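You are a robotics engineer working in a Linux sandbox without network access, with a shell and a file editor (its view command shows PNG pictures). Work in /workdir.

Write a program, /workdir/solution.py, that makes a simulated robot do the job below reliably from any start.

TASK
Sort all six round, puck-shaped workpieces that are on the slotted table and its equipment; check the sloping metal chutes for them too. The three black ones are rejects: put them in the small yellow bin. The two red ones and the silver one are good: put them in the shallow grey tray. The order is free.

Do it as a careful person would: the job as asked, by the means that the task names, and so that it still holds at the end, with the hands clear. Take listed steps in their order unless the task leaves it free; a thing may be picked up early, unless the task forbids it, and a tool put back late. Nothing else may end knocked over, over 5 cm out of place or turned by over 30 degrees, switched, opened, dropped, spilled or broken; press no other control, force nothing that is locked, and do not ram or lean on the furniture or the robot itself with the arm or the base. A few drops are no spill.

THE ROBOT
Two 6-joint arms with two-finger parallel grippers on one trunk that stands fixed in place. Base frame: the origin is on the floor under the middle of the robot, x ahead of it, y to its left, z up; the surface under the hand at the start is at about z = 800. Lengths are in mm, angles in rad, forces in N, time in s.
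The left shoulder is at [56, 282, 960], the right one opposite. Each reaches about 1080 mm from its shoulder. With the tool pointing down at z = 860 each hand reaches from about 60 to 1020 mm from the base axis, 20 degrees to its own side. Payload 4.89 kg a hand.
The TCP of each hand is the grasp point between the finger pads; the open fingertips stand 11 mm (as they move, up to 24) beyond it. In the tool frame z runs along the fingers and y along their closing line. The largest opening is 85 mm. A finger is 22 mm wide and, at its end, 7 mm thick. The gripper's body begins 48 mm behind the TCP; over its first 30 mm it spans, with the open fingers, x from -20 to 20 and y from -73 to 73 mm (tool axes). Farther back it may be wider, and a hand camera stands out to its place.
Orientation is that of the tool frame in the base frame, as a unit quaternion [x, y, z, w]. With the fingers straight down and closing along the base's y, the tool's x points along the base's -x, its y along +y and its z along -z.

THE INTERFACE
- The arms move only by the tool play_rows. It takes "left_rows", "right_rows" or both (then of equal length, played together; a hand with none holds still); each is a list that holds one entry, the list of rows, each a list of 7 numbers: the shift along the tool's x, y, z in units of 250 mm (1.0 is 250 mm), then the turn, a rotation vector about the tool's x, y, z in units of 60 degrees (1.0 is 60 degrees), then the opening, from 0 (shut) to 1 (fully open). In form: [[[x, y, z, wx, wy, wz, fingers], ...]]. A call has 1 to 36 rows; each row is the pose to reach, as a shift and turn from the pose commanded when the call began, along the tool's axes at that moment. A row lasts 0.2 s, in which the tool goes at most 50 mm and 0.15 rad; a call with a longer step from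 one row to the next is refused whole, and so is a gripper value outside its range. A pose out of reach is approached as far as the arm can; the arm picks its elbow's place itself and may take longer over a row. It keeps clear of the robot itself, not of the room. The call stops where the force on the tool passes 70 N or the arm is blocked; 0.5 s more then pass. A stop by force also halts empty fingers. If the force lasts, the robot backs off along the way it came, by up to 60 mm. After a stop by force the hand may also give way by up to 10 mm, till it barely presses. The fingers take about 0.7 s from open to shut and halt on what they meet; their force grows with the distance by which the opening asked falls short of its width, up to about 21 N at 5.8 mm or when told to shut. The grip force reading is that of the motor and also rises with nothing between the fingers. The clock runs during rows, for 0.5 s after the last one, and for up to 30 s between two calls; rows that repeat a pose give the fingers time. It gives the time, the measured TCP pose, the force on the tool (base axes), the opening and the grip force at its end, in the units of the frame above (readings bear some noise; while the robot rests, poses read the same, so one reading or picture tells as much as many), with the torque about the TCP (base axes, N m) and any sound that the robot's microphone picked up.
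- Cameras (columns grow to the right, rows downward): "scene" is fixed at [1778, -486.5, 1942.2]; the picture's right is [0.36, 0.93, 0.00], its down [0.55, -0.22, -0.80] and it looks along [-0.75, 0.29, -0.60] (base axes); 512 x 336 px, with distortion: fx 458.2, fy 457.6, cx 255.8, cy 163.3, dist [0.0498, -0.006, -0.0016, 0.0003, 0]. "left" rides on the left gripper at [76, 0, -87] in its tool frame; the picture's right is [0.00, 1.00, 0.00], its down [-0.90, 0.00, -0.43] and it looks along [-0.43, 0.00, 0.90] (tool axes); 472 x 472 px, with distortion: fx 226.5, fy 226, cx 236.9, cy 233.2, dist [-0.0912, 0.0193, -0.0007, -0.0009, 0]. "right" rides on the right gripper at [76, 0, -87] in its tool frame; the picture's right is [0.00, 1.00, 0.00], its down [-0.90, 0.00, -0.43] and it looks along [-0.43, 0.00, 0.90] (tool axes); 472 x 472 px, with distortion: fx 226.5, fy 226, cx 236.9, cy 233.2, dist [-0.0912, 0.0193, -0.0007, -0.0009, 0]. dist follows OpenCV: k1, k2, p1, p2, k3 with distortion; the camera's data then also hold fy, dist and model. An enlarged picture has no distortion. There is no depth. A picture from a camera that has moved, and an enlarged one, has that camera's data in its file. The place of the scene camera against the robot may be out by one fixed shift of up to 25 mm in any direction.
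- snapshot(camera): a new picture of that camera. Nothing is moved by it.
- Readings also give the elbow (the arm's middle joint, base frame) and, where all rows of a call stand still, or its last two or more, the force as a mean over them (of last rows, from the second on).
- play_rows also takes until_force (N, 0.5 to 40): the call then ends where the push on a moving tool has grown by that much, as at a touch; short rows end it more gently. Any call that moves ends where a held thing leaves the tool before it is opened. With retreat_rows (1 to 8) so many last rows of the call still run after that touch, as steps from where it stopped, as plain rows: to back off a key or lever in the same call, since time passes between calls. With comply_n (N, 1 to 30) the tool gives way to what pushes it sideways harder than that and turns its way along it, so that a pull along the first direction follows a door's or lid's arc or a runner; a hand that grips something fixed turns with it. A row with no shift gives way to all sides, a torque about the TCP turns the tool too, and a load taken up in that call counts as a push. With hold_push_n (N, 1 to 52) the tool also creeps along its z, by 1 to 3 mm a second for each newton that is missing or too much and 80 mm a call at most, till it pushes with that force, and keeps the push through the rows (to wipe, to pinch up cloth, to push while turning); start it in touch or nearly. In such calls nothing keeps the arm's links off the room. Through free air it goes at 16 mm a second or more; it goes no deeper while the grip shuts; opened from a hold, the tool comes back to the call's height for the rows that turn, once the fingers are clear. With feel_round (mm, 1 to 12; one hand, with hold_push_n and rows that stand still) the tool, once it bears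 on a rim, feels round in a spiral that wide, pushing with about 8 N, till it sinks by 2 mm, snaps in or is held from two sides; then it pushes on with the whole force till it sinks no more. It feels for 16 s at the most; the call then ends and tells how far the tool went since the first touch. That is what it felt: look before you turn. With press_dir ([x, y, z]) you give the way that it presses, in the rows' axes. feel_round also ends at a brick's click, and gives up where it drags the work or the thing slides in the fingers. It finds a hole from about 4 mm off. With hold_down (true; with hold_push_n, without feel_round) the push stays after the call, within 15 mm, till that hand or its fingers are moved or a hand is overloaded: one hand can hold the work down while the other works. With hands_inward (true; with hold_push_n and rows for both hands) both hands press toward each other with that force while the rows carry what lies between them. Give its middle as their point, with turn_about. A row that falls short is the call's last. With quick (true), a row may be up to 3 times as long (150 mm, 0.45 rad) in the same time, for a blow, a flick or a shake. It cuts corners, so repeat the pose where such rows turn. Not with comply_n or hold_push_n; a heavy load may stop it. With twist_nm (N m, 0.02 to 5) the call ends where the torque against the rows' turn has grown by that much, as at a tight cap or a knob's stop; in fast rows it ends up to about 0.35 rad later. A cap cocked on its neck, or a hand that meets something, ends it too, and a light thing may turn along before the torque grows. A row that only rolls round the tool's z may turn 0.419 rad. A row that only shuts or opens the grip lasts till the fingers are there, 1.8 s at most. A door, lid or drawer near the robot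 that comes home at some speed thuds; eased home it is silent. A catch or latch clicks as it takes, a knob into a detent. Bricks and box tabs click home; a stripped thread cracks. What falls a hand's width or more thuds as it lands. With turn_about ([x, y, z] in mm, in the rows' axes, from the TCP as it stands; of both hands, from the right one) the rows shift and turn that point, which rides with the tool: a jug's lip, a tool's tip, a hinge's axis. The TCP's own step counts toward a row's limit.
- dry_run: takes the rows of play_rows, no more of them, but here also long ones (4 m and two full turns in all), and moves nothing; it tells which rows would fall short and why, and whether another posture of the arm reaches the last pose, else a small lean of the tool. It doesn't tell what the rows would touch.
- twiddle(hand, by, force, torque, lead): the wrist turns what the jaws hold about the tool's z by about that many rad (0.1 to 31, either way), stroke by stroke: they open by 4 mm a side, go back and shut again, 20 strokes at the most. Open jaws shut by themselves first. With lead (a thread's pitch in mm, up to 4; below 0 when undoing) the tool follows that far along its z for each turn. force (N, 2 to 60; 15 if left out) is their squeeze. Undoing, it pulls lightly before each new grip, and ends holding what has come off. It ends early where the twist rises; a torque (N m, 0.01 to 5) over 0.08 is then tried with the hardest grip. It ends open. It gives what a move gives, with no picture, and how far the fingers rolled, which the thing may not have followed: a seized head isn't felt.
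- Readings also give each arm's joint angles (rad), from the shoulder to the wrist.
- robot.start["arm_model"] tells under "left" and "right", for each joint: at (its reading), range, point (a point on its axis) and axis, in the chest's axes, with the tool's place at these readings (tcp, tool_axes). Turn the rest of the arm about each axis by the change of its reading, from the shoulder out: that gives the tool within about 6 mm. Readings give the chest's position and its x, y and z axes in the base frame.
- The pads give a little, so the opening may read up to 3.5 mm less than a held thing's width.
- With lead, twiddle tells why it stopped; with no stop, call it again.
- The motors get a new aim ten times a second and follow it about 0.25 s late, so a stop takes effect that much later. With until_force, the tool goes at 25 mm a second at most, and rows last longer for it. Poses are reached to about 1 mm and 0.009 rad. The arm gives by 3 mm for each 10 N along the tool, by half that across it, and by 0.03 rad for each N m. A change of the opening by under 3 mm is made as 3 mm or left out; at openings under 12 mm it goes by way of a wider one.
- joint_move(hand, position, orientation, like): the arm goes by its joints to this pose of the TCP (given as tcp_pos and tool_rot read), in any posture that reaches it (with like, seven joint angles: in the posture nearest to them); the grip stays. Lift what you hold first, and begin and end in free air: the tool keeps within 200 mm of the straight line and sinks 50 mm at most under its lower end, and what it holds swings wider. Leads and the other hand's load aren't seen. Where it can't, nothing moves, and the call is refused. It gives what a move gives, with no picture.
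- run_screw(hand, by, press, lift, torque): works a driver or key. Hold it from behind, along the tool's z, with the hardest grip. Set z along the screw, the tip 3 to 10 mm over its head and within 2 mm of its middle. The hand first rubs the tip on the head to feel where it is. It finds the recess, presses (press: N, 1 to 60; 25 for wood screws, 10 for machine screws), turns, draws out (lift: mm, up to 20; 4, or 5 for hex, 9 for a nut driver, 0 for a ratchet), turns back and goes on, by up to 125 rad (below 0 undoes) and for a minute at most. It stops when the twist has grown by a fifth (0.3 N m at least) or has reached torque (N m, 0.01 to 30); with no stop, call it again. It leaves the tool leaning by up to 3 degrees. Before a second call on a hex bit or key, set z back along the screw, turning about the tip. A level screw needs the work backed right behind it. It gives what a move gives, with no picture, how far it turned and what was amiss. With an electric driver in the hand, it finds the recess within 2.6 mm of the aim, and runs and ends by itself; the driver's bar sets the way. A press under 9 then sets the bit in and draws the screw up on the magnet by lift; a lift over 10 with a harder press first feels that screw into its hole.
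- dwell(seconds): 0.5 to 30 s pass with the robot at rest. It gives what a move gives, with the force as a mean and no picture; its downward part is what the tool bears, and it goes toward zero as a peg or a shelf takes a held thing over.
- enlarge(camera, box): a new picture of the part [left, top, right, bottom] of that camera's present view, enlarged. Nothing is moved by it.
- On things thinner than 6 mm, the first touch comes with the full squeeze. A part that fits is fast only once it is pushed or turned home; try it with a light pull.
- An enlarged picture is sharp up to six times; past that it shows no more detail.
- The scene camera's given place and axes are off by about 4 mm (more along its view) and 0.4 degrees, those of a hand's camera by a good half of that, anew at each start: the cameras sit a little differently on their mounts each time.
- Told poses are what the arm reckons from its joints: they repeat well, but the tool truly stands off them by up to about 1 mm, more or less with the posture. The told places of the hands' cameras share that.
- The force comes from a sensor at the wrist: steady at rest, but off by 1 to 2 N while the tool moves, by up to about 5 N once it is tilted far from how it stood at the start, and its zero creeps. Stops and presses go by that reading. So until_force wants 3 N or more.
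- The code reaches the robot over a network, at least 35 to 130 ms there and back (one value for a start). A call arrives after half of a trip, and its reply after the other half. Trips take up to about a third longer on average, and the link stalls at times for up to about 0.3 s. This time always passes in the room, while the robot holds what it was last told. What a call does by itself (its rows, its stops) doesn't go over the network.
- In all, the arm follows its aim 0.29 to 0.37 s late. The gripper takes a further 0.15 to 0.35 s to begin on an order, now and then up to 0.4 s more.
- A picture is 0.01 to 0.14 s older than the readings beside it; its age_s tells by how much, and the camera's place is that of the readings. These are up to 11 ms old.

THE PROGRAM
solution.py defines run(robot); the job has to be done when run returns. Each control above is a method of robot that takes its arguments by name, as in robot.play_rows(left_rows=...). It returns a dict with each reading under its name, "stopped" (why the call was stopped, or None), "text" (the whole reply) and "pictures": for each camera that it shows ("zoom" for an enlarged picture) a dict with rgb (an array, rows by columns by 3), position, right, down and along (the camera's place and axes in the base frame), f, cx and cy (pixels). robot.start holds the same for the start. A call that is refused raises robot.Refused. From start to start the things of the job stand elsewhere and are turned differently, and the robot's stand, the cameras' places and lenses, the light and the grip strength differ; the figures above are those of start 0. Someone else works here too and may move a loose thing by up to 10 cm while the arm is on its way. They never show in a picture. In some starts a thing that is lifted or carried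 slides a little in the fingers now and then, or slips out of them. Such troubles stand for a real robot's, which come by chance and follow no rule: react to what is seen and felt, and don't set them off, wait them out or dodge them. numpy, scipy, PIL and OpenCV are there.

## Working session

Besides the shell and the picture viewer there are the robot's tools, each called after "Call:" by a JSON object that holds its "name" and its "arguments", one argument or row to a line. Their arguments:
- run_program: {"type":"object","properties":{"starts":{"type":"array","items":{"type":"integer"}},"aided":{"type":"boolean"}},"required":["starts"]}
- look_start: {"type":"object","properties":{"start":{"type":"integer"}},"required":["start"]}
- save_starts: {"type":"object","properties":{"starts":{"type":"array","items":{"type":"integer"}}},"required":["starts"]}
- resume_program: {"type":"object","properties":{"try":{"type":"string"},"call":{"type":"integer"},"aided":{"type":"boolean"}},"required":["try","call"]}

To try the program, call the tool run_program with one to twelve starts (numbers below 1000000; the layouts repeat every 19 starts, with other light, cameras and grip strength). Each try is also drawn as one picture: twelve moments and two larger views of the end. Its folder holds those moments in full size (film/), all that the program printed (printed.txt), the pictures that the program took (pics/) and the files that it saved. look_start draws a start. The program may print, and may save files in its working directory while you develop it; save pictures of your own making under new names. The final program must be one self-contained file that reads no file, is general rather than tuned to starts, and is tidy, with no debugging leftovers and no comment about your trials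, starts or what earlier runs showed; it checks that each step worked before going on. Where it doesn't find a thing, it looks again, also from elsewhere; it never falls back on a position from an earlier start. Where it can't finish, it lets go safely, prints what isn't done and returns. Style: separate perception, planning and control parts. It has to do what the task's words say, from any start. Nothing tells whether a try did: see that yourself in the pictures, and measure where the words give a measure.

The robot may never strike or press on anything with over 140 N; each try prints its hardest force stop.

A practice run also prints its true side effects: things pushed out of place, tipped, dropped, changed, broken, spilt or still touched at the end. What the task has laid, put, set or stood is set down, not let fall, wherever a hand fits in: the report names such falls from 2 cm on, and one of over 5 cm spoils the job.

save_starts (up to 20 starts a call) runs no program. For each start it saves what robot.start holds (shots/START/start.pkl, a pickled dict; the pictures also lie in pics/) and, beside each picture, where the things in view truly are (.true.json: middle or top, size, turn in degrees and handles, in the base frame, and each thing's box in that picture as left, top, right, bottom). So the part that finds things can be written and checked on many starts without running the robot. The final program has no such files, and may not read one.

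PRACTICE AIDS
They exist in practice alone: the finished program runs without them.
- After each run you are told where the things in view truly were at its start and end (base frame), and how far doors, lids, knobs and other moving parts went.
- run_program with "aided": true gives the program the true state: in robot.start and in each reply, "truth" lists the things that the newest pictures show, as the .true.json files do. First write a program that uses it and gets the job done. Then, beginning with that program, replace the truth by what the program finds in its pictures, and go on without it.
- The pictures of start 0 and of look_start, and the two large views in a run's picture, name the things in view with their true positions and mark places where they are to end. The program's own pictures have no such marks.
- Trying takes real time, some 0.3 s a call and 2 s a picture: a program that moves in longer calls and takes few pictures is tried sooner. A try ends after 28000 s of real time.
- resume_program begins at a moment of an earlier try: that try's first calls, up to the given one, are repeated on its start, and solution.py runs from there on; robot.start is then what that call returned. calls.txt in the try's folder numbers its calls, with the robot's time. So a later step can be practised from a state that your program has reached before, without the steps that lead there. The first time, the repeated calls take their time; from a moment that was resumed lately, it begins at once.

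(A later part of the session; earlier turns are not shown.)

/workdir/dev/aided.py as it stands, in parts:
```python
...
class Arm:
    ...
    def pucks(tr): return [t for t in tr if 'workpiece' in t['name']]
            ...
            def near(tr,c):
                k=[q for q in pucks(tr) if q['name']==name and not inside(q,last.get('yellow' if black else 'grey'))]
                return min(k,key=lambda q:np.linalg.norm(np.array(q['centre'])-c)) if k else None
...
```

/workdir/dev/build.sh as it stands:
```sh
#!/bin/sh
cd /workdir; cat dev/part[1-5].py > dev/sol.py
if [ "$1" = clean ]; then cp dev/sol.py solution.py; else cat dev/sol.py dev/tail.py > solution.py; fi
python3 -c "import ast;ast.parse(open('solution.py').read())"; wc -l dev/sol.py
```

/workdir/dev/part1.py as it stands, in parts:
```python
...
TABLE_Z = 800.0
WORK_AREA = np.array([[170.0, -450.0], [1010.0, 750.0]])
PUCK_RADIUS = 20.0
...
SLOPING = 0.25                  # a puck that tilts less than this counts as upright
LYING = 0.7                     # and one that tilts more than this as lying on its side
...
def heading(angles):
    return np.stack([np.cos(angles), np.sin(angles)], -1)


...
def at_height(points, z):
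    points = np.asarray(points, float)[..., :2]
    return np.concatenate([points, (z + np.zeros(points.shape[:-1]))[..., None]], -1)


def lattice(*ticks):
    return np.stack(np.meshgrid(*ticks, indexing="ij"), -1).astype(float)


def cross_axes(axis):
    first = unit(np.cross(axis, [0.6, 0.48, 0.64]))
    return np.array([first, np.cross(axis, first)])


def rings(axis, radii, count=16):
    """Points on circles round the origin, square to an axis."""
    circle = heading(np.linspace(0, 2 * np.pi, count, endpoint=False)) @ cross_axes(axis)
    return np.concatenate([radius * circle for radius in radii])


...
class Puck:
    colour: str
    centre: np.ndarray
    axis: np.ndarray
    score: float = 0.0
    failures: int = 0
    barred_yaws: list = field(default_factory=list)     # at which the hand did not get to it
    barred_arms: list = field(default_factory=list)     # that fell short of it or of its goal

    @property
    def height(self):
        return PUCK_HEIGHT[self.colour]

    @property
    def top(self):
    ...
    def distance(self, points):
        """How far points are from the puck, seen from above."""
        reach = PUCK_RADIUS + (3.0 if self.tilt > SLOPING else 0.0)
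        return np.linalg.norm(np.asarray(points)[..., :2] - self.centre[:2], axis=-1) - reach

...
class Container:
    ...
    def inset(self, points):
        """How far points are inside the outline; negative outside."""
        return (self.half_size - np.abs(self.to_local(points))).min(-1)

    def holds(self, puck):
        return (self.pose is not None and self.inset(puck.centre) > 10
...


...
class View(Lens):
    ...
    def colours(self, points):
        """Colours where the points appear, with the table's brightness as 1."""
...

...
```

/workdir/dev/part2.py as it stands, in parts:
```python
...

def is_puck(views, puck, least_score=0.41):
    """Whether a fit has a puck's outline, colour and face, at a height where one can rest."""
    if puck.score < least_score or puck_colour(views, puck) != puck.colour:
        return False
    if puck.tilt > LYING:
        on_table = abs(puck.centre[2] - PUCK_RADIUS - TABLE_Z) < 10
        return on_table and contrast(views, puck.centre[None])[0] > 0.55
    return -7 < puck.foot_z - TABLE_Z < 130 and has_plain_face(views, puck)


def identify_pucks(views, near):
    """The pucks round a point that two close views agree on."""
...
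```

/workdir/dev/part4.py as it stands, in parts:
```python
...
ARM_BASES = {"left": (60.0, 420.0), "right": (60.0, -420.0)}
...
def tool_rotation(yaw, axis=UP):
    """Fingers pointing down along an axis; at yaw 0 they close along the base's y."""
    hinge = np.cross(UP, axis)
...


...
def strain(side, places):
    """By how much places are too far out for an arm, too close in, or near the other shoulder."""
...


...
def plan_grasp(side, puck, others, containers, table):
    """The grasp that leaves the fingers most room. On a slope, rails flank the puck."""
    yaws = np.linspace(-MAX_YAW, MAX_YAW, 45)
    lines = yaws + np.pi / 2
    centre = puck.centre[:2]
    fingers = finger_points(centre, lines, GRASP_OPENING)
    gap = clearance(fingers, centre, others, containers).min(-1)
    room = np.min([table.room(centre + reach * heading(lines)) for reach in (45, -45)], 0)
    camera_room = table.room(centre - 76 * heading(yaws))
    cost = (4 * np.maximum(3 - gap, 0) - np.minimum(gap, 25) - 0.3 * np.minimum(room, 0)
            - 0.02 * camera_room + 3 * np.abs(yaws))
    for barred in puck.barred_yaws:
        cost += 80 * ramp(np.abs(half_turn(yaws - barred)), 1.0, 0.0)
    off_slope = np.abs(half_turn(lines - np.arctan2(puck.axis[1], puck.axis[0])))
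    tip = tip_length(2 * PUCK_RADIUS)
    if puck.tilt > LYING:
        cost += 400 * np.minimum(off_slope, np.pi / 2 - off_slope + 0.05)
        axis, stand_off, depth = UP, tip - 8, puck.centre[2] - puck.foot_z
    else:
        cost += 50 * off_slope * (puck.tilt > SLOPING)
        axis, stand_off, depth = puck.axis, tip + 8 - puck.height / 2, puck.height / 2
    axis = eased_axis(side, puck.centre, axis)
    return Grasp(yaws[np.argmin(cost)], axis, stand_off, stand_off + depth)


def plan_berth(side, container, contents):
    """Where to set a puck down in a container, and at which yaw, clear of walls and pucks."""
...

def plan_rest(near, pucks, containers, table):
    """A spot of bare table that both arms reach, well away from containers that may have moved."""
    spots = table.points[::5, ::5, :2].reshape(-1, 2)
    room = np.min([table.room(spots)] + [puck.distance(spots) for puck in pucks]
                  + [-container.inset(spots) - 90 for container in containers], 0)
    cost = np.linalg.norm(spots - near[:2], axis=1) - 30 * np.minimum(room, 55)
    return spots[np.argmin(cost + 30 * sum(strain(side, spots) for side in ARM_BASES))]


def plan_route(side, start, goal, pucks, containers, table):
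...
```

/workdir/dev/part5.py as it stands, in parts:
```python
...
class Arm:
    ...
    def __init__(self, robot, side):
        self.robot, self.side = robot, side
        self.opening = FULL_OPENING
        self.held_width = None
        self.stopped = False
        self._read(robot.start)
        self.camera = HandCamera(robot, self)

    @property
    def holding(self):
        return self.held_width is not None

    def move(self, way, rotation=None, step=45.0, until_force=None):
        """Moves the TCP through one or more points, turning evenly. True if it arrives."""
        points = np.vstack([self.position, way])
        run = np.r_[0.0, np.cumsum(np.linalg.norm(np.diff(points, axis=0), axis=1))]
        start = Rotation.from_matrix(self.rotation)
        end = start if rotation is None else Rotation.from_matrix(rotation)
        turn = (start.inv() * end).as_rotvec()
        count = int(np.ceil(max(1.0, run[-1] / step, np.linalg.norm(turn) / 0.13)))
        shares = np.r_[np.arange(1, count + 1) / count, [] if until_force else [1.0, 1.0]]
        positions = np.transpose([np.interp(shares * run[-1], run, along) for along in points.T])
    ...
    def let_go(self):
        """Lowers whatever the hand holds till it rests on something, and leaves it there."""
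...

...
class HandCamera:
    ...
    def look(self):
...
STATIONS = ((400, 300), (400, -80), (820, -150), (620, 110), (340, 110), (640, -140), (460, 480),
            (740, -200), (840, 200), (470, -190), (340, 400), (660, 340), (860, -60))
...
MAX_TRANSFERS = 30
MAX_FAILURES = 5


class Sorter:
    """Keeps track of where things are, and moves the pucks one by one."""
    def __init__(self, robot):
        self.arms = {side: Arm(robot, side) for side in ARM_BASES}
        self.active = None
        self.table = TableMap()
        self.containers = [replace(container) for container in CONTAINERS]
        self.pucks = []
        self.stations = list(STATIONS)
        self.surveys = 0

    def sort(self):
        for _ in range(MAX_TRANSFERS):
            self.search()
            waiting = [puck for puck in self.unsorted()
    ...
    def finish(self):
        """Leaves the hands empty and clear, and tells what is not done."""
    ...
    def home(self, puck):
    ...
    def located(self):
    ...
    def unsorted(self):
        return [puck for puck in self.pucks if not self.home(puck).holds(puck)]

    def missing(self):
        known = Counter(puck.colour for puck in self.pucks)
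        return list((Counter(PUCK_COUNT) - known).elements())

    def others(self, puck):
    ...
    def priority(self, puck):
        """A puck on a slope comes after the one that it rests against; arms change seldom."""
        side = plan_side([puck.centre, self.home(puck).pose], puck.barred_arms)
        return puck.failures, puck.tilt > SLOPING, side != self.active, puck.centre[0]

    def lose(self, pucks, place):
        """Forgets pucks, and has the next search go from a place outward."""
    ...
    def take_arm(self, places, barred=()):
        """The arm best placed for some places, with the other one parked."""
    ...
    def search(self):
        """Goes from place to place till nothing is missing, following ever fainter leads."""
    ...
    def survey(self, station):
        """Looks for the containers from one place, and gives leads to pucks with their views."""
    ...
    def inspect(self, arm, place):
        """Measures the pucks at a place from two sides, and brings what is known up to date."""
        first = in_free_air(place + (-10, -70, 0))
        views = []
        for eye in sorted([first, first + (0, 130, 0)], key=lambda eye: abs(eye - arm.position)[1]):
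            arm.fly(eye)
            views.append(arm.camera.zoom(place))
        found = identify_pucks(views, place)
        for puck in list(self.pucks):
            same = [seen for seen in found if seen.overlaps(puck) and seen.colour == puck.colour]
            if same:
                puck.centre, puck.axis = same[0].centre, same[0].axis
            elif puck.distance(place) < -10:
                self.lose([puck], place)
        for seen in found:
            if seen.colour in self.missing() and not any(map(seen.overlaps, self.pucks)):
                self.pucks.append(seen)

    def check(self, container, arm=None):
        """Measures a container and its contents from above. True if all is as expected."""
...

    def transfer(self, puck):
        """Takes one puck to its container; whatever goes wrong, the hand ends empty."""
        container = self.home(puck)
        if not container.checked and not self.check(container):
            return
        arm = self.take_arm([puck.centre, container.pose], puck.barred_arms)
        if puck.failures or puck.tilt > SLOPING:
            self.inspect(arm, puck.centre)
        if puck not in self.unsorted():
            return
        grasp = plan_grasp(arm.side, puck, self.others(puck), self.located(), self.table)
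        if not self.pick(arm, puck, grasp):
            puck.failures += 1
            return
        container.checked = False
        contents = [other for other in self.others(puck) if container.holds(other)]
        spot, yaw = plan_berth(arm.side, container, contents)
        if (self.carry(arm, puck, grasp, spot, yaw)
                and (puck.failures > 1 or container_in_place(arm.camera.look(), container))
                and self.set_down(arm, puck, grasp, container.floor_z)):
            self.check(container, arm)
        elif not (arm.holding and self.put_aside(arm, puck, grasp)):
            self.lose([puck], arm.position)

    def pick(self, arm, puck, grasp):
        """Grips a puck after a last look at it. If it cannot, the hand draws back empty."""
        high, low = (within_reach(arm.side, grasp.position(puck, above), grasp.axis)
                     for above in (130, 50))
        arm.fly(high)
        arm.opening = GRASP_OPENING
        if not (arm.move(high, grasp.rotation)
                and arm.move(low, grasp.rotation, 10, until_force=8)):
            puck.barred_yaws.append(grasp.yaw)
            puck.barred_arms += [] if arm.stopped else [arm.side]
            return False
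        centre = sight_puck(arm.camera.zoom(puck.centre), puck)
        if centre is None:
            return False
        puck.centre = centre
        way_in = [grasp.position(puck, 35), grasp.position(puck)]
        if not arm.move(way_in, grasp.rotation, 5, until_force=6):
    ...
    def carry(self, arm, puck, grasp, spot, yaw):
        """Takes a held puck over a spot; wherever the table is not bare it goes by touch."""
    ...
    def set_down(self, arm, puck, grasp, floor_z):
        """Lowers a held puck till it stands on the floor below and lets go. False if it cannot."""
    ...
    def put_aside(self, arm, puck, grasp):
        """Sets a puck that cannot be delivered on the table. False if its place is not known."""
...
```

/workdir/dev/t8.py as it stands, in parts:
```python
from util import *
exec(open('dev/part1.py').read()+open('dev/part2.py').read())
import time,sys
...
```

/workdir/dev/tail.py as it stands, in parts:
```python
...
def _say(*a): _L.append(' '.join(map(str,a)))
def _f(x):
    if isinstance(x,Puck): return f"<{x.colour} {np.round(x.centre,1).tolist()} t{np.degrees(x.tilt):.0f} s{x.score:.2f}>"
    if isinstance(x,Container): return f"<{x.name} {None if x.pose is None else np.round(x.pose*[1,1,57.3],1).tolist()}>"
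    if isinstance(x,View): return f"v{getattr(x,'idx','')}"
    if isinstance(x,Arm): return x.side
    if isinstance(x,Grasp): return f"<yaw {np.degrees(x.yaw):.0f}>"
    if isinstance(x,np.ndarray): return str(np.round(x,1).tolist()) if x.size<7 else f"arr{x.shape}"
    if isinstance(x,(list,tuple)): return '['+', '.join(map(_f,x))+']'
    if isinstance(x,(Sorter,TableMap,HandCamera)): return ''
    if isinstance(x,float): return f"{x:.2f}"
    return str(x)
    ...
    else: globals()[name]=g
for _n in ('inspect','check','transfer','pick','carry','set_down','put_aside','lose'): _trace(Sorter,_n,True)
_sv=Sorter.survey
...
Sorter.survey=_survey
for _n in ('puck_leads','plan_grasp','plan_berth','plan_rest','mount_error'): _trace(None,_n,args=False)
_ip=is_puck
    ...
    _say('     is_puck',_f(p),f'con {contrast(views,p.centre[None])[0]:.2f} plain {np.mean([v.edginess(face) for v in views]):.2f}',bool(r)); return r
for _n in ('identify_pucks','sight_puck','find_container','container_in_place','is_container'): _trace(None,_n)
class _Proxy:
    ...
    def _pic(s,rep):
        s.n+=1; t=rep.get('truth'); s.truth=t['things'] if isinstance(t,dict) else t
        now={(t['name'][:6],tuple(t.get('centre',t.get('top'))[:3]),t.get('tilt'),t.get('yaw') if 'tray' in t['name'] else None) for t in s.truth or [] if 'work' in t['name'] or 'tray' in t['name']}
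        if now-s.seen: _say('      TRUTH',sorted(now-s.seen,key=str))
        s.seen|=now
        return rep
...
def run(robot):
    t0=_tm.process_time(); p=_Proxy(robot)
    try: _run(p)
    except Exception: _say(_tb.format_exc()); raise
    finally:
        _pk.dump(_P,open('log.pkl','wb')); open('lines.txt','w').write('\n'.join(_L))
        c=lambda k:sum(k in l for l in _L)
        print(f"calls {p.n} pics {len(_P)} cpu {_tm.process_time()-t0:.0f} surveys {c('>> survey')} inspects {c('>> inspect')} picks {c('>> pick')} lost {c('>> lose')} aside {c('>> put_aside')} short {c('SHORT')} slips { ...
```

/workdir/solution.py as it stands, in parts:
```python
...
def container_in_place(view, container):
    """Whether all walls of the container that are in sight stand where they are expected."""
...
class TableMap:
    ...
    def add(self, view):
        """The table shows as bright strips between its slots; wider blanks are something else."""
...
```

```bash
cd /workdir; grep -n "TRUTH\|>> pick\|STOP\|SHORT" runs/010_start8/lines.txt | cut -c1-230 | sed 's/np.float64//g' | head -40; sed -n '20,75p' runs/010_start8/lines.txt | grep "#" | cut -c1-150; ls runs/020_start1009 runs/020_start1009/film
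```

```text
3:      TRUTH [('black ', (233.0, -73.0, 811.0), 0, None), ('black ', (822.0, -131.0, 843.0), 0, None), ('black ', (822.0, -173.0, 852.0), 30, None), ('grey s', (340.0, 274.0, 803.0), None, -90.0), ('grey s', (340.0, 274.0, 811.0)
20:>> pick  left <black [233.0, -73.0, 811.0] t0 s0.00> <yaw 69>
33:      #22 t53.4 l n12 [237.8, -58.0, 827.9] w40.0 F[-1.7, 2.7, 1.6] STOP stopped in row 12 (left hand): the force on the tool changed
38:>> pick  left <red [233.0, 26.0, 812.0] t0 s0.00> <yaw 34>
42:      TRUTH [('black ', (234.0, -60.0, 820.0), 90, None), ('grey s', (339.0, 275.0, 803.0), None, -90.0), ('grey s', (339.0, 275.0, 811.0), 0, -90.0)]
52:      #37 t87.5 l n12 [245.4, 35.0, 845.8] w39.5 F[-1.6, 2.7, 0.8] STOP stopped in row 6 (left hand): the force on the tool changed 
57:>> pick  left <silver [314.0, 10.0, 812.0] t0 s0.00> <yaw 88>
61:      TRUTH [('red wo', (279.0, 40.0, 812.0), 180, None), ('red wo', (361.0, 96.0, 812.0), 0, None)]
67:      #47 t112.3 r n17 [586.9, -321.4, 1099.8] w85.1 F[0.6, -0.6, -0.3] STOP stopped in row 9 (right hand): the arm was blocked (forearm 
69:      #50 t114.7 r n12 [595.6, -297.6, 1101.3] w85.1 F[0.5, -0.1, 0.1] STOP stopped in row 3 (right hand): the arm was blocked; the comm
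140:>> pick  right <black [822.7, -131.0, 842.0] t0 s0.63> <yaw -88>
155:      TRUTH [('black ', (385.0, -101.0, 880.0), 0, None), ('black ', (822.0, -174.0, 852.0), 30, None)]
159:      #103 t232.7 r n13 [384.6, -101.4, 832.2] w40.0 F[0.6, -0.1, 0.8] STOP stopped in row 11 (right hand): the force on the tool change
165:      TRUTH [('black ', (385.0, -101.0, 815.0), 0, None)]
177:>> pick  left <red [278.8, 38.8, 812.0] t0 s0.71> <yaw -40>
191:      TRUTH [('red wo', (340.0, 334.0, 866.0), 179, None)]
195:      #121 t268.4 l n13 [340.9, 332.7, 833.5] w39.5 F[-0.3, 0.3, 0.8] STOP stopped in row 9 (left hand): the force on the tool changed 
201:      TRUTH [('red wo', (340.0, 333.0, 816.0), 180, None)]
208:>> pick  left <silver [313.9, 8.2, 812.3] t0 s0.53> <yaw 0>
222:      TRUTH [('silver', (341.0, 269.0, 863.0), 0, None)]
226:      #136 t298.2 l n13 [339.9, 268.5, 833.8] w40.0 F[-0.1, 0.2, 1.1] STOP stopped in row 9 (left hand): the force on the tool changed 
232:      TRUTH [('silver', (341.0, 269.0, 816.0), 0, None)]
241:>> pick  left <red [361.0, 94.8, 811.9] t0 s0.69> <yaw 0>
255:      TRUTH [('red wo', (324.0, 206.0, 865.0), 0, None)]
259:      #151 t327.4 l n13 [323.3, 206.0, 832.6] w39.5 F[-0.4, 0.3, 1.6] STOP stopped in row 10 (left hand): the force on the tool changed
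265:      TRUTH [('red wo', (324.0, 206.0, 816.0), 0, None)]
285:>> pick  right <black [514.2, -292.0, 909.7] t75 s0.39> <yaw -4>
301:>> pick  right <black [822.4, -174.0, 851.1] t29 s0.57> <yaw 0>
316:      TRUTH [('black ', (431.0, -94.0, 877.0), 0, None)]
320:      #180 t390.4 r n13 [431.5, -93.3, 833.3] w40.0 F[0.4, 0.0, 1.1] STOP stopped in row 10 (right hand): the force on the tool change
326:      TRUTH [('black ', (431.0, -93.0, 815.0), 0, None)]
343:>> pick  right <black [518.9, -292.6, 899.5] t80 s0.39> <yaw -4>
349:      #193 t416.5 r n11 [522.6, -300.9, 935.7] w54.3 F[0.3, 0.5, -0.6] STOP stopped in row 9 (right hand): the force on the tool changed
369:      #207 t434.5 r n7 [585.7, -338.5, 1099.8] w85.1 F[0.5, -0.7, 0.4] STOP stopped in row 6 (right hand): the arm was blocked (forearm 
406:      #239 t468.8 r n7 [597.6, -330.2, 1102.0] w85.1 F[0.2, -0.5, 0.0] STOP stopped in row 6 (right hand): the arm was blocked (forearm 
430:      SHORT of [602.7, -404.2, 1100.0]
431:      #261 t495.7 r n5 [603.4, -372.2, 1100.0] w85.1 F[0.4, 0.3, -0.4] STOP stopped in row 3 (right hand): the arm was blocked; the comm
438:      #263 t505.3 r n4 [592.8, -371.8, 1099.6] w85.1 F[0.3, 0.0, -0.1] STOP stopped in row 2 (right hand): the arm was blocked (forearm 
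439:      #265 t506.5 r n6 [607.9, -396.2, 1100.6] w85.1 F[0.3, 0.0, 0.0] STOP stopped in row 3 (right hand): the arm was blocked; the comm
443:      #267 t508.4 r n3 [608.8, -396.6, 1100.9] w85.1 F[0.4, 0.4, -0.6] STOP stopped in row 2 (right hand): the arm was blocked; the comm
      #12 t26.5 l n17 [279.6, -72.9, 1100.5] w85.1 F[-0.4, 0.3, -0.1] 
      #13 t29.7 l n12 [233.5, -73.5, 959.0] w54.3 F[-0.2, -0.1, 0.4] 
      #14 t33.5 l n8 [232.9, -73.1, 879.8] w54.3 F[-0.1, 0.5, 0.4] 
      #16 t36.6 l n11 [231.7, -72.8, 828.5] w54.3 F[-0.2, 0.2, 0.7] 
      #17 t38.5 l n1 [231.7, -72.8, 828.6] w40.0 F[-0.1, 0.4, 0.8] 
      #18 t41.2 l n6 [231.7, -72.8, 880.9] w40.0 F[0.0, 0.3, -0.7] 
      #19 t42.6 l n4 [231.6, -73.8, 949.6] w40.0 F[-0.1, 0.3, -0.4] 
      #20 t45.7 l n12 [232.3, -73.6, 949.9] w40.0 F[-1.5, 2.8, 1.3] 
      #21 t50.2 l n5 [238.5, -57.3, 856.7] w40.0 F[-1.8, 2.3, 1.9] 
      #22 t53.4 l n12 [237.8, -58.0, 827.9] w40.0 F[-1.7, 2.7, 1.6] STOP stopped in row 12 (left hand): the force on the tool changed
      #23 t54.6 l n1 [238.9, -57.7, 828.2] w60.5 F[-1.5, 2.4, 1.7] 
      #24 t56.5 l n6 [249.3, -30.9, 846.9] w60.5 F[-1.5, 2.2, 1.3] 
      #25 t58.1 l n5 [248.4, -30.4, 947.0] w60.5 F[-1.7, 2.4, 1.2] 
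      #26 t61.8 l n15 [280.3, -31.1, 1100.2] w85.1 F[-0.4, 0.5, -0.2] 
      #27 t63.2 l n4 [280.2, 26.5, 1099.9] w85.1 F[-0.3, 0.0, 0.1] 
      #28 t65.3 l n7 [231.9, 25.3, 958.6] w54.3 F[-0.1, 0.4, -0.1] 
      #29 t69.1 l n8 [233.0, 25.9, 878.8] w54.3 F[-0.5, -0.1, 0.4] 
      #31 t72.2 l n11 [232.6, 26.2, 828.6] w54.3 F[-0.2, 0.4, 0.4] 
      #32 t74.1 l n1 [232.1, 26.3, 828.7] w39.5 F[-0.4, 0.5, -0.1] 
      #33 t76.8 l n6 [231.8, 26.6, 880.6] w39.5 F[-0.3, 0.2, -1.0] 
      #34 t78.3 l n4 [232.6, 25.4, 950.7] w39.5 F[-0.4, 0.4, -0.5] 
      #35 t81.3 l n12 [232.7, 26.1, 950.1] w39.5 F[-1.5, 3.0, 1.1] 
      #36 t85.8 l n5 [245.1, 34.3, 856.4] w39.5 F[-1.4, 3.0, 1.6] 
      #37 t87.5 l n12 [245.4, 35.0, 845.8] w39.5 F[-1.6, 2.7, 0.8] STOP stopped in row 6 (left hand): the force on the tool changed 
      #38 t88.8 l n1 [245.3, 35.0, 845.8] w60.5 F[-1.4, 2.9, 1.2] 
      #39 t90.6 l n6 [268.7, 50.9, 864.8] w60.5 F[-2.0, 2.6, 1.7] 
      #40 t92.3 l n5 [269.0, 50.7, 964.9] w60.5 F[-1.9, 3.1, 1.1] 
      #41 t95.5 l n13 [280.8, 50.0, 1100.0] w85.1 F[-0.5, 0.1, 0.1] 
      #42 t97.0 l n4 [313.3, 9.9, 1099.8] w85.1 F[-0.7, 0.7, 0.0] 
      #43 t100.5 l n14 [314.3, 9.8, 959.3] w54.3 F[-0.2, 0.5, 0.5] 
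      #44 t104.4 l n9 [313.8, 9.9, 878.3] w54.3 F[-0.1, 0.3, 0.5] 
      #46 t109.1 l n19 [297.4, 540.4, 1098.5] w85.1 F[-0.5, -0.4, 0.4] 
      #47 t112.3 r n17 [586.9, -321.4, 1099.8] w85.1 F[0.6, -0.6, -0.3] STOP stopped in row 9 (right hand): the arm was blocked (forearm 
      #50 t114.7 r n12 [595.6, -297.6, 1101.3] w85.1 F[0.5, -0.1, 0.1] STOP stopped in row 3 (right hand): the arm was blocked; the comm
      #52 t116.8 r n5 [680.1, -199.7, 1099.7] w85.1 F[0.0, 0.1, 0.0] 
      #54 t118.8 r n6 [679.9, -60.0, 1099.9] w85.1 F[0.3, -0.2, 0.2] 
runs/020_start1009:
calls.txt
film
film.png
pics
printed.txt
solution.py

runs/020_start1009/film:
00_0s.png
01_25s.png
02_45s.png
03_72s.png
04_92s.png
05_119s.png
06_143s.png
07_178s.png
08_214s.png
09_267s.png
10_319s.png
11_380s.png
```

View /workdir/start0/pics/000_scene.png

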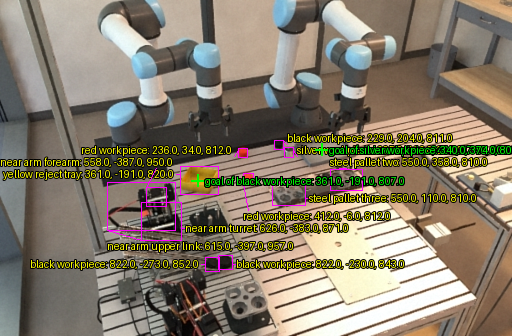

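```bash
cd /workdir; mkdir -p dev/v1 && cp dev/part?.py dev/v1/ && python3 - <<'E'
import re
def sub(f,a,b):
    s=open(f).read(); assert s.count(a)==1,(f,a,s.count(a)); open(f,'w').write(s.replace(a,b))
sub('dev/part1.py','''    score: float = 0.0
    failures''','''    score: float = 0.0
    inverted: bool = False                              # standing on its dimpled face
    failures''')
sub('dev/part1.py','''    @property
    def foot_z(self):''','''    @property
    def tipped(self):
        return self.inverted or self.tilt > LYING

    @property
    def foot_z(self):''')
sub('dev/part2.py','''def is_puck(views''','''def has_dimple(views, puck):
    """Whether a small ring stands out more in the middle of the upper face than off the middle."""
    ticks = np.arange(-1.5, 1.6, 0.5)
    shifts = lattice(ticks, ticks).reshape(-1, 1, 2) @ cross_axes(puck.axis)
    places = puck.top + np.vstack([np.zeros(3), rings(puck.axis, [11.5], 6)])
    points = places[:, None, None] + shifts + rings(puck.axis, [2.3, 3.6, 4.9], 48)
    power = 0.0
    for view in views:
        arcs = view.colours(points).reshape(len(places), len(shifts), 3, 6, -1).mean(-1)
        power += np.square(np.diff(arcs, 2, axis=2)).mean((2, 3)).max(1)
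    return power[0] > 2.3 * np.median(power[1:])


def is_puck(views''')
sub('dev/part4.py','np.minimum(off_slope, np.pi / 2 - off_slope + 0.05)','np.minimum(off_slope + 0.05, np.pi / 2 - off_slope)')
sub('dev/part4.py','''def plan_rest(near, pucks, containers, table):
    """A spot of bare table that both arms reach, well away from containers that may have moved."""
    spots = table.points[::5, ::5, :2].reshape(-1, 2)
    room = np.min([table.room(spots)] + [puck.distance(spots) for puck in pucks]
                  + [-container.inset(spots) - 90 for container in containers], 0)
    cost = np.linalg.norm(spots - near[:2], axis=1) - 30 * np.minimum(room, 55)
    return spots[np.argmin(cost + 30 * sum(strain(side, spots) for side in ARM_BASES))]

''','''def free_room(spots, pucks, containers, table, margin=0.0):
    """How far spots are from all that is on the table, with a margin round the containers."""
    return np.min([table.room(spots)] + [puck.distance(spots) for puck in pucks]
                  + [-container.inset(spots) - margin for container in containers], 0)


def plan_rest(near, pucks, containers, table):
    """A spot of bare table that both arms reach, well away from containers that may have moved."""
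    spots = table.points[::5, ::5, :2].reshape(-1, 2)
    room = free_room(spots, pucks, containers, table, 90.0)
    cost = np.linalg.norm(spots - near[:2], axis=1) - 30 * np.minimum(room, 55)
    return spots[np.argmin(cost + 30 * sum(strain(side, spots) for side in ARM_BASES))]


def plan_turn(side, puck, others, containers, table):
    """A spot, a yaw and a lean of the hand at which a puck, once let go, tips onto its next side.

    The hand leans away from its camera, so the face that looks toward the camera comes up.
    """
    trials = lattice(*(np.arange(low, high, 20.0) for low, high in WORK_AREA.T),
                     np.linspace(-1.2, 1.2, 9)).reshape(-1, 3)
    spots, yaws = trials[:, :2], trials[:, 2]
    cost = 0.05 * np.linalg.norm(spots - puck.centre[:2], axis=1)
    for reach, width, weight in ((0, 70, 3.0), (80, 75, 2.0), (160, 60, 1.0), (240, 60, 0.5)):
        places = spots + reach * heading(yaws)
        room = free_room(places, others, containers, table)
        cost += weight * np.maximum(width - room, 0) + 2 * strain(side, places)
    best = np.argmin(cost)
    lean = np.radians(57 if puck.tilt > LYING else 75)
    return spots[best], yaws[best], at_height(np.sin(lean) * heading(yaws[best]), np.cos(lean))

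''')
sub('dev/part4.py','''    room = np.min([table.room(spots)] + [puck.distance(spots) for puck in pucks]
                  + [-box.inset(spots) for box in containers if box.inset(goal) < 0], 0)
''','''    room = free_room(spots, pucks, [box for box in containers if box.inset(goal) < 0], table)
''')
f='dev/part5.py'
sub(f,'MAX_FAILURES = 5\n','MAX_FAILURES = 5\nMAX_TURNS = 10\n')
sub(f,'''        self.surveys = 0

''','''        self.surveys = 0
        self.turns = 0
        self.upset = set()      # the colours of pucks that have slipped or been turned

''')
sub(f,'''        return [puck for puck in self.pucks if not self.home(puck).holds(puck)]
''','''        return [puck for puck in self.pucks
                if not self.home(puck).holds(puck) or self.needs_turn(puck)]

    def needs_turn(self, puck):
        return puck.tipped and self.turns < MAX_TURNS and puck.failures < MAX_FAILURES - 2
''')
sub(f,'return puck.failures, puck.tilt > SLOPING, side','return puck.failures, puck.tipped, puck.tilt > SLOPING, side')
sub(f,'''        found = identify_pucks(views, place)
''','''        found = identify_pucks(views, place)
        for seen in found:
            seen.inverted = (seen.colour in self.upset and seen.tilt < LYING
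                             and not has_dimple(views, seen))
''')
sub(f,'puck.centre, puck.axis = same[0].centre, same[0].axis','puck.centre, puck.axis, puck.inverted = same[0].centre, same[0].axis, same[0].inverted')
s=open(f).read()
a=s.index('    def transfer(self'); b=s.index('    def pick(self')
s=s[:a]+'''    def transfer(self, puck):
        """Takes one puck to its container, or turns it; whatever goes wrong, the hand ends empty."""
        container = self.home(puck)
        if not container.checked and not self.check(container):
            return
        arm = self.take_arm([puck.centre, container.pose], puck.barred_arms)
        if puck.failures or puck.tipped or puck.tilt > SLOPING:
            self.inspect(arm, puck.centre)
        if puck not in self.unsorted():
            return
        grasp = plan_grasp(arm.side, puck, self.others(puck), self.located(), self.table)
        if not self.pick(arm, puck, grasp):
            puck.failures += 1
            return
        done = (self.turn if self.needs_turn(puck) else self.deliver)(arm, puck, grasp)
        if not done and not (arm.holding and self.put_aside(arm, puck, grasp)):
            self.upset.add(puck.colour)
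            self.lose([puck], arm.position)

    def deliver(self, arm, puck, grasp):
        """Sets a held puck down in its container and looks it over. False if it cannot."""
        container = self.home(puck)
        container.checked = False
        contents = [other for other in self.others(puck) if container.holds(other)]
        spot, yaw = plan_berth(arm.side, container, contents)
        done = (self.carry(arm, puck, grasp, spot, yaw)
                and (puck.failures > 1 or container_in_place(arm.camera.look(), container))
                and self.set_down(arm, puck, grasp, container.floor_z))
        if done:
            self.check(container, arm)
        return done

    def turn(self, arm, puck, grasp):
        """Gives a held puck a quarter turn on the open table. At most three stand it upright."""
        self.turns += 1
        self.upset.add(puck.colour)
        spot, yaw, axis = plan_turn(arm.side, puck, self.others(puck), self.located(), self.table)
        leant = replace(grasp, hang=PUCK_RADIUS + 2 + grasp.stand_off * axis[2])
        return (self.carry(arm, puck, grasp, spot, yaw)
                and arm.move(arm.position, tool_rotation(yaw, axis), until_force=12)
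                and self.set_down(arm, puck, leant, TABLE_Z))

'''+s[b:]
open(f,'w').write(s)
sub('dev/tail.py',"'set_down','put_aside','lose')","'set_down','put_aside','lose','turn')")
sub('dev/tail.py',"'plan_rest','mount_error')","'plan_rest','plan_turn','mount_error')")
sub('dev/tail.py',"'sight_puck','find_container'","'sight_puck','has_dimple','find_container'")
sub('dev/tail.py',"t{np.degrees(x.tilt):.0f} s","t{np.degrees(x.tilt):.0f}{'I' if x.inverted else ''} s")
sub('dev/tail.py',"tuple(t.get('centre',t.get('top'))[:3])","tuple(map(int,t.get('centre',t.get('top'))[:3]))")
sub('dev/tail.py',"aside {c(","turns {c('>> turn')} aside {c(")
E
cat > dev/exp_turn.py <<'E'


def _run(robot):
    """lay one puck of each colour on its side, then sort"""
    S=Sorter(robot)
    for st in STATIONS[:2]: S.survey(st)
    T=robot.start['truth']; T=T['things'] if isinstance(T,dict) else T
    S.search()
    done=set()
    for p in sorted(S.pucks,key=lambda p:p.centre[0]):
        if p.colour in done or p.tilt>SLOPING: continue
        done.add(p.colour)
        arm=S.take_arm([p.centre])
        g=plan_grasp(arm.side,p,S.others(p),S.located(),S.table)
        if S.pick(arm,p,g):
            p.inverted=True
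            S.turn(arm,p,g); arm.let_go()
            S.inspect(arm,p.centre)
            if p not in S.pucks and p.colour in S.missing():
                _say('NOT SEEN'); S.pucks.append(p)
    S.turns=-5
    S.sort(); S.finish()
E
sh dev/build.sh; cat dev/exp_turn.py >> solution.py; grep -n "_run" solution.py
```

```text
1273 dev/sol.py
1340:_run=run
1343:    try: _run(p)
1351:def _run(robot):
```

Call:
{"name": "run_program", "arguments": {
  "starts": [22,26,34,48],
  "aided": true
}}

```text
start 22: the program ran to its end; ended at 827 s after 438 calls; force stops 0; side effects: none; picture: runs/021_start22/film.png
truly, at the start (base frame, mm): black workpiece middle [356.0, 270.0, 811.0], turned -119.0 degrees; yellow reject tray middle [488.0, -5.0, 820.0], turned -141.0 degrees; black workpiece middle [872.0, -130.0, 843.0], turned -90.0 degrees; black workpiece middle [872.0, -173.0, 852.0], turned -90.0 degrees; red workpiece middle [298.0, 146.0, 812.0], turned 89.0 degrees; grey stock tray top [390.0, 501.0, 803.0], turned -90.0 degrees; red workpiece middle [477.0, 172.0, 812.0], turned 101.0 degrees; silver workpiece middle [365.0, -25.0, 812.0], turned -22.0 degrees; near arm forearm middle [608.0, -287.0, 950.0], turned to 48.0 degrees (shut -30.0, open 60.0); steel pallet three middle [600.0, 210.0, 810.0], turned -90.0 degrees; near arm upper link middle [665.0, -297.0, 957.0], turned to 0.0 degrees (shut -12.0, open 40.0); near arm wrist middle [538.0, -287.0, 866.0], turned to 2.0 degrees (shut -60.0, open 70.0); steel pallet two middle [600.0, 458.0, 810.0], turned -90.0 degrees; near arm right jaw middle [500.0, -269.0, 818.0], slid to -0.0 (shut -4.0, open 17.0); near arm turret middle [676.0, -283.0, 871.0], turned to 0.0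 degrees (shut -110.0, open 12.0); near arm left jaw middle [500.0, -305.0, 818.0], slid to -0.0 (shut -4.0, open 17.0)
truly, at the end (base frame, mm): black workpiece middle [619.0, 26.0, 820.0], turned -72.0 degrees; yellow reject tray middle [488.0, -5.0, 820.0], turned -141.0 degrees; black workpiece middle [492.0, -33.0, 815.0], turned -54.0 degrees; black workpiece middle [462.0, 5.0, 815.0], turned -145.0 degrees; red workpiece middle [391.0, 561.0, 816.0], turned 97.0 degrees; grey stock tray top [390.0, 501.0, 803.0], turned -90.0 degrees; red workpiece middle [389.0, 433.0, 816.0], turned 101.0 degrees; silver workpiece middle [391.0, 500.0, 816.0], turned -71.0 degrees; grey stock tray middle [390.0, 501.0, 811.0], turned -90.0 degrees; steel pallet two middle [600.0, 458.0, 810.0], turned -90.0 degrees; near arm wrist middle [538.0, -283.0, 863.0], turned to 2.0 degrees (shut -60.0, open 70.0); near arm forearm middle [607.0, -285.0, 949.0], turned to 48.1 degrees (shut -30.0, open 60.0); near arm left jaw middle [502.0, -300.0, 814.0], slid to 0.0 (shut -4.0, open 17.0); near arm right jaw middle [503.0, -263.0, 814.0], slid to 0.0 (shut -4.0, open 17.0); red air valve middle [465.0, -318.0, 751.0], turned to 0.0 degrees (shut 0.0, open 90.0); near arm upper link middle [663.0, -297.0, 957.0], turned to 1.3 degrees (shut -12.0, open 40.0)
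truly, parts that move: near arm forearm turns from -30 (shut) to 60 (open) degrees: 48 at the start, 48 to 48.1 on the way, 48.1 at the end; near arm upper link turns from -12 (shut) to 40 (open) degrees: 0 at the start, 0 to 1.3 on the way, 1.3 at the end; near arm wrist turns from -60 (shut) to 70 (open) degrees: 2 at the start, 2 to 2 on the way, 2 at the end; near arm right jaw slides from -4 (shut) to 17 (open) mm: -0 at the start, -0 to -0 on the way, 0 at the end; near arm turret turns from -110 (shut) to 12 (open) degrees: 0 at the start, -2 to 0 on the way, -2 at the end; near arm left jaw slides from -4 (shut) to 17 (open) mm: -0 at the start, -0 to -0 on the way, 0 at the end; red air valve turns from 0 (shut) to 90 (open) degrees: 0 at the start, 0 to 0 on the way, 0 at the end; far arm upper link turns from -12 (shut) to 40 (open) degrees: 0 at the start, 0 to 0 on the way, 0 at the end
Not done: a black workpiece was not found.
calls 438 pics 171 cpu 134 surveys 28 inspects 31 picks 11 lost 4 turns 6 aside 0 short 0 slips 0

start 26: the program ran to its end; ended at 915 s after 487 calls; force stops 0; side effects: piece silver tipped; picture: runs/021_start26/film.png
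truly, at the start (base frame, mm): black workpiece middle [499.0, 278.0, 811.0], turned 47.0 degrees; yellow reject tray middle [479.0, -64.0, 820.0], turned 98.0 degrees; black workpiece middle [872.0, -181.0, 843.0], turned -90.0 degrees; black workpiece middle [872.0, -223.0, 852.0], turned -90.0 degrees; red workpiece middle [328.0, 103.0, 812.0], turned -120.0 degrees; grey stock tray top [356.0, 300.0, 803.0], turned -90.0 degrees; red workpiece middle [481.0, 166.0, 812.0], turned 84.0 degrees; silver workpiece middle [433.0, 100.0, 812.0], turned -93.0 degrees; near arm forearm middle [608.0, -337.0, 950.0], turned to 48.0 degrees (shut -30.0, open 60.0); near arm upper link middle [665.0, -347.0, 957.0], turned to 0.0 degrees (shut -12.0, open 40.0); near arm wrist middle [538.0, -337.0, 866.0], turned to 2.0 degrees (shut -60.0, open 70.0); near arm turret middle [676.0, -334.0, 871.0], turned to 0.0 degrees (shut -110.0, open 12.0); near arm right jaw middle [500.0, -319.0, 818.0], slid to -0.0 (shut -4.0, open 17.0); near arm left jaw middle [500.0, -355.0, 818.0], slid to -0.0 (shut -4.0, open 17.0); steel pallet two middle [600.0, 408.0, 810.0], turned -90.0 degrees; grey stock tray middle [356.0, 300.0, 811.0], turned -90.0 degrees
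truly, at the end (base frame, mm): black workpiece middle [483.0, -93.0, 815.0], turned -35.0 degrees; yellow reject tray middle [479.0, -64.0, 820.0], turned 98.0 degrees; black workpiece middle [452.0, -56.0, 815.0], turned 6.0 degrees; black workpiece middle [500.0, -48.0, 815.0], turned -82.0 degrees; red workpiece middle [356.0, 301.0, 816.0], turned -138.0 degrees; grey stock tray top [356.0, 300.0, 803.0], turned -90.0 degrees; red workpiece middle [356.0, 235.0, 816.0], turned 84.0 degrees; silver workpiece middle [321.0, 115.0, 820.0], turned -107.0 degrees; near arm wrist middle [538.0, -337.0, 866.0], turned to 2.0 degrees (shut -60.0, open 70.0); near arm forearm middle [608.0, -337.0, 950.0], turned to 48.0 degrees (shut -30.0, open 60.0); near arm left jaw middle [500.0, -355.0, 818.0], slid to -0.0 (shut -4.0, open 17.0); steel pallet two middle [600.0, 408.0, 810.0], turned -90.0 degrees; near arm right jaw middle [500.0, -319.0, 818.0], slid to -0.0 (shut -4.0, open 17.0); red air valve middle [465.0, -369.0, 751.0], turned to 0.0 degrees (shut 0.0, open 90.0); near arm upper link middle [665.0, -347.0, 957.0], turned to 0.0 degrees (shut -12.0, open 40.0); grey stock tray middle [356.0, 300.0, 811.0], turned -90.0 degrees
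truly, parts that move: near arm forearm turns from -30 (shut) to 60 (open) degrees: 48 at the start, 48 to 48 on the way, 48 at the end; near arm upper link turns from -12 (shut) to 40 (open) degrees: 0 at the start, 0 to 0 on the way, 0 at the end; near arm wrist turns from -60 (shut) to 70 (open) degrees: 2 at the start, 2 to 2 on the way, 2 at the end; near arm turret turns from -110 (shut) to 12 (open) degrees: 0 at the start, 0 to 0 on the way, 0 at the end; near arm right jaw slides from -4 (shut) to 17 (open) mm: -0 at the start, -0 to -0 on the way, -0 at the end; near arm left jaw slides from -4 (shut) to 17 (open) mm: -0 at the start, -0 to -0 on the way, -0 at the end; red air valve turns from 0 (shut) to 90 (open) degrees: 0 at the start, 0 to 0 on the way, 0 at the end; far arm upper link turns from -12 (shut) to 40 (open) degrees: 0 at the start, 0 to 0 on the way, 0 at the end
Not done: a silver workpiece was not found.
calls 487 pics 175 cpu 182 surveys 21 inspects 42 picks 14 lost 3 turns 9 aside 0 short 0 slips 0

start 34: the program ran to its end; ended at 1044 s after 535 calls; force stops 0; side effects: piece silver tipped; picture: runs/021_start34/film.png
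truly, at the start (base frame, mm): black workpiece middle [236.0, -33.0, 811.0], turned -138.0 degrees; yellow reject tray middle [401.0, -187.0, 820.0], turned -155.0 degrees; black workpiece middle [822.0, -231.0, 843.0], turned -90.0 degrees; black workpiece middle [822.0, -273.0, 852.0], turned -90.0 degrees; red workpiece middle [458.0, 212.0, 812.0], turned 17.0 degrees; grey stock tray top [340.0, 313.0, 803.0], turned -90.0 degrees; red workpiece middle [374.0, 119.0, 812.0], turned 44.0 degrees; silver workpiece middle [460.0, -30.0, 812.0], turned 60.0 degrees; near arm upper link middle [615.0, -397.0, 957.0], turned to 0.0 degrees (shut -12.0, open 40.0); near arm forearm middle [558.0, -387.0, 950.0], turned to 48.0 degrees (shut -30.0, open 60.0); near arm turret middle [626.0, -384.0, 871.0], turned to 0.0 degrees (shut -110.0, open 12.0); near arm wrist middle [488.0, -387.0, 866.0], turned to 2.0 degrees (shut -60.0, open 70.0); steel pallet three middle [550.0, 110.0, 810.0], turned -90.0 degrees; near arm right jaw middle [450.0, -369.0, 818.0], slid to -0.0 (shut -4.0, open 17.0); near arm left jaw middle [450.0, -405.0, 818.0], slid to -0.0 (shut -4.0, open 17.0); steel pallet two middle [550.0, 358.0, 810.0], turned -90.0 degrees
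truly, at the end (base frame, mm): black workpiece middle [425.0, -174.0, 815.0], turned -118.0 degrees; yellow reject tray middle [401.0, -187.0, 820.0], turned -155.0 degrees; black workpiece middle [399.0, -216.0, 815.0], turned -71.0 degrees; black workpiece middle [379.0, -171.0, 815.0], turned -158.0 degrees; red workpiece middle [342.0, 376.0, 816.0], turned 17.0 degrees; grey stock tray top [340.0, 313.0, 803.0], turned -90.0 degrees; red workpiece middle [342.0, 313.0, 816.0], turned 45.0 degrees; silver workpiece middle [584.0, -29.0, 820.0], turned 68.0 degrees; near arm forearm middle [558.0, -387.0, 950.0], turned to 48.0 degrees (shut -30.0, open 60.0); near arm wrist middle [488.0, -387.0, 866.0], turned to 2.0 degrees (shut -60.0, open 70.0); near arm left jaw middle [450.0, -405.0, 818.0], slid to -0.0 (shut -4.0, open 17.0); near arm right jaw middle [450.0, -369.0, 818.0], slid to -0.0 (shut -4.0, open 17.0); near arm upper link middle [615.0, -397.0, 957.0], turned to 0.0 degrees (shut -12.0, open 40.0); steel pallet two middle [550.0, 358.0, 810.0], turned -90.0 degrees; red air valve middle [415.0, -419.0, 751.0], turned to 0.0 degrees (shut 0.0, open 90.0); grey stock tray middle [340.0, 313.0, 811.0], turned -90.0 degrees
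truly, parts that move: near arm upper link turns from -12 (shut) to 40 (open) degrees: 0 at the start, 0 to 0 on the way, 0 at the end; near arm forearm turns from -30 (shut) to 60 (open) degrees: 48 at the start, 48 to 48 on the way, 48 at the end; near arm turret turns from -110 (shut) to 12 (open) degrees: 0 at the start, 0 to 0 on the way, 0 at the end; near arm wrist turns from -60 (shut) to 70 (open) degrees: 2 at the start, 2 to 2 on the way, 2 at the end; near arm right jaw slides from -4 (shut) to 17 (open) mm: -0 at the start, -0 to -0 on the way, -0 at the end; near arm left jaw slides from -4 (shut) to 17 (open) mm: -0 at the start, -0 to -0 on the way, -0 at the end; red air valve turns from 0 (shut) to 90 (open) degrees: 0 at the start, 0 to 0 on the way, 0 at the end; far arm upper link turns from -12 (shut) to 40 (open) degrees: 0 at the start, 0 to 0 on the way, 0 at the end
Not done: a silver workpiece was not found.
calls 535 pics 192 cpu 180 surveys 22 inspects 48 picks 15 lost 3 turns 9 aside 0 short 0 slips 1

start 48: the program ran to its end; ended at 1088 s after 605 calls; force stops 0; side effects: piece silver tipped; picture: runs/021_start48/film.png
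truly, at the start (base frame, mm): black workpiece middle [425.0, 198.0, 811.0], turned -24.0 degrees; yellow reject tray middle [310.0, -7.0, 820.0], turned 135.0 degrees; black workpiece middle [822.0, -181.0, 843.0], turned -90.0 degrees; black workpiece middle [822.0, -223.0, 852.0], turned -90.0 degrees; red workpiece middle [327.0, 223.0, 812.0], turned -141.0 degrees; grey stock tray top [340.0, 407.0, 803.0], turned -90.0 degrees; red workpiece middle [437.0, 8.0, 812.0], turned 180.0 degrees; silver workpiece middle [251.0, 221.0, 812.0], turned 74.0 degrees; near arm forearm middle [558.0, -337.0, 950.0], turned to 48.0 degrees (shut -30.0, open 60.0); near arm upper link middle [615.0, -347.0, 957.0], turned to 0.0 degrees (shut -12.0, open 40.0); near arm turret middle [626.0, -334.0, 871.0], turned to 0.0 degrees (shut -110.0, open 12.0); steel pallet two middle [550.0, 408.0, 810.0], turned -90.0 degrees; near arm wrist middle [488.0, -337.0, 866.0], turned to 2.0 degrees (shut -60.0, open 70.0); near arm right jaw middle [450.0, -319.0, 818.0], slid to -0.0 (shut -4.0, open 17.0); near arm left jaw middle [450.0, -355.0, 818.0], slid to -0.0 (shut -4.0, open 17.0); grey stock tray middle [340.0, 407.0, 811.0], turned -90.0 degrees
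truly, at the end (base frame, mm): black workpiece middle [329.0, -28.0, 815.0], turned 20.0 degrees; yellow reject tray middle [310.0, -7.0, 820.0], turned 135.0 degrees; black workpiece middle [284.0, -13.0, 815.0], turned 44.0 degrees; black workpiece middle [316.0, 20.0, 815.0], turned -49.0 degrees; red workpiece middle [341.0, 404.0, 816.0], turned -146.0 degrees; grey stock tray top [340.0, 407.0, 803.0], turned -90.0 degrees; red workpiece middle [342.0, 469.0, 816.0], turned 179.0 degrees; silver workpiece middle [524.0, -9.0, 820.0], turned 91.0 degrees; near arm forearm middle [558.0, -337.0, 950.0], turned to 48.0 degrees (shut -30.0, open 60.0); near arm wrist middle [488.0, -337.0, 866.0], turned to 2.0 degrees (shut -60.0, open 70.0); near arm left jaw middle [450.0, -355.0, 818.0], slid to -0.0 (shut -4.0, open 17.0); steel pallet two middle [550.0, 408.0, 810.0], turned -90.0 degrees; near arm right jaw middle [450.0, -319.0, 818.0], slid to -0.0 (shut -4.0, open 17.0); grey stock tray middle [340.0, 407.0, 811.0], turned -90.0 degrees; near arm upper link middle [615.0, -347.0, 957.0], turned to 0.0 degrees (shut -12.0, open 40.0); red air valve middle [415.0, -369.0, 751.0], turned to 0.0 degrees (shut 0.0, open 90.0)
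truly, parts that move: near arm forearm turns from -30 (shut) to 60 (open) degrees: 48 at the start, 48 to 48 on the way, 48 at the end; near arm upper link turns from -12 (shut) to 40 (open) degrees: 0 at the start, 0 to 0 on the way, 0 at the end; near arm turret turns from -110 (shut) to 12 (open) degrees: 0 at the start, 0 to 0 on the way, 0 at the end; near arm wrist turns from -60 (shut) to 70 (open) degrees: 2 at the start, 2 to 2 on the way, 2 at the end; near arm right jaw slides from -4 (shut) to 17 (open) mm: -0 at the start, -0 to -0 on the way, -0 at the end; near arm left jaw slides from -4 (shut) to 17 (open) mm: -0 at the start, -0 to -0 on the way, -0 at the end; red air valve turns from 0 (shut) to 90 (open) degrees: 0 at the start, 0 to 0 on the way, 0 at the end; far arm upper link turns from -12 (shut) to 40 (open) degrees: 0 at the start, 0 to 0 on the way, 0 at the end
Not done: a silver workpiece was not found.
calls 605 pics 281 cpu 302 surveys 45 inspects 60 picks 12 lost 4 turns 4 aside 0 short 0 slips 0
```

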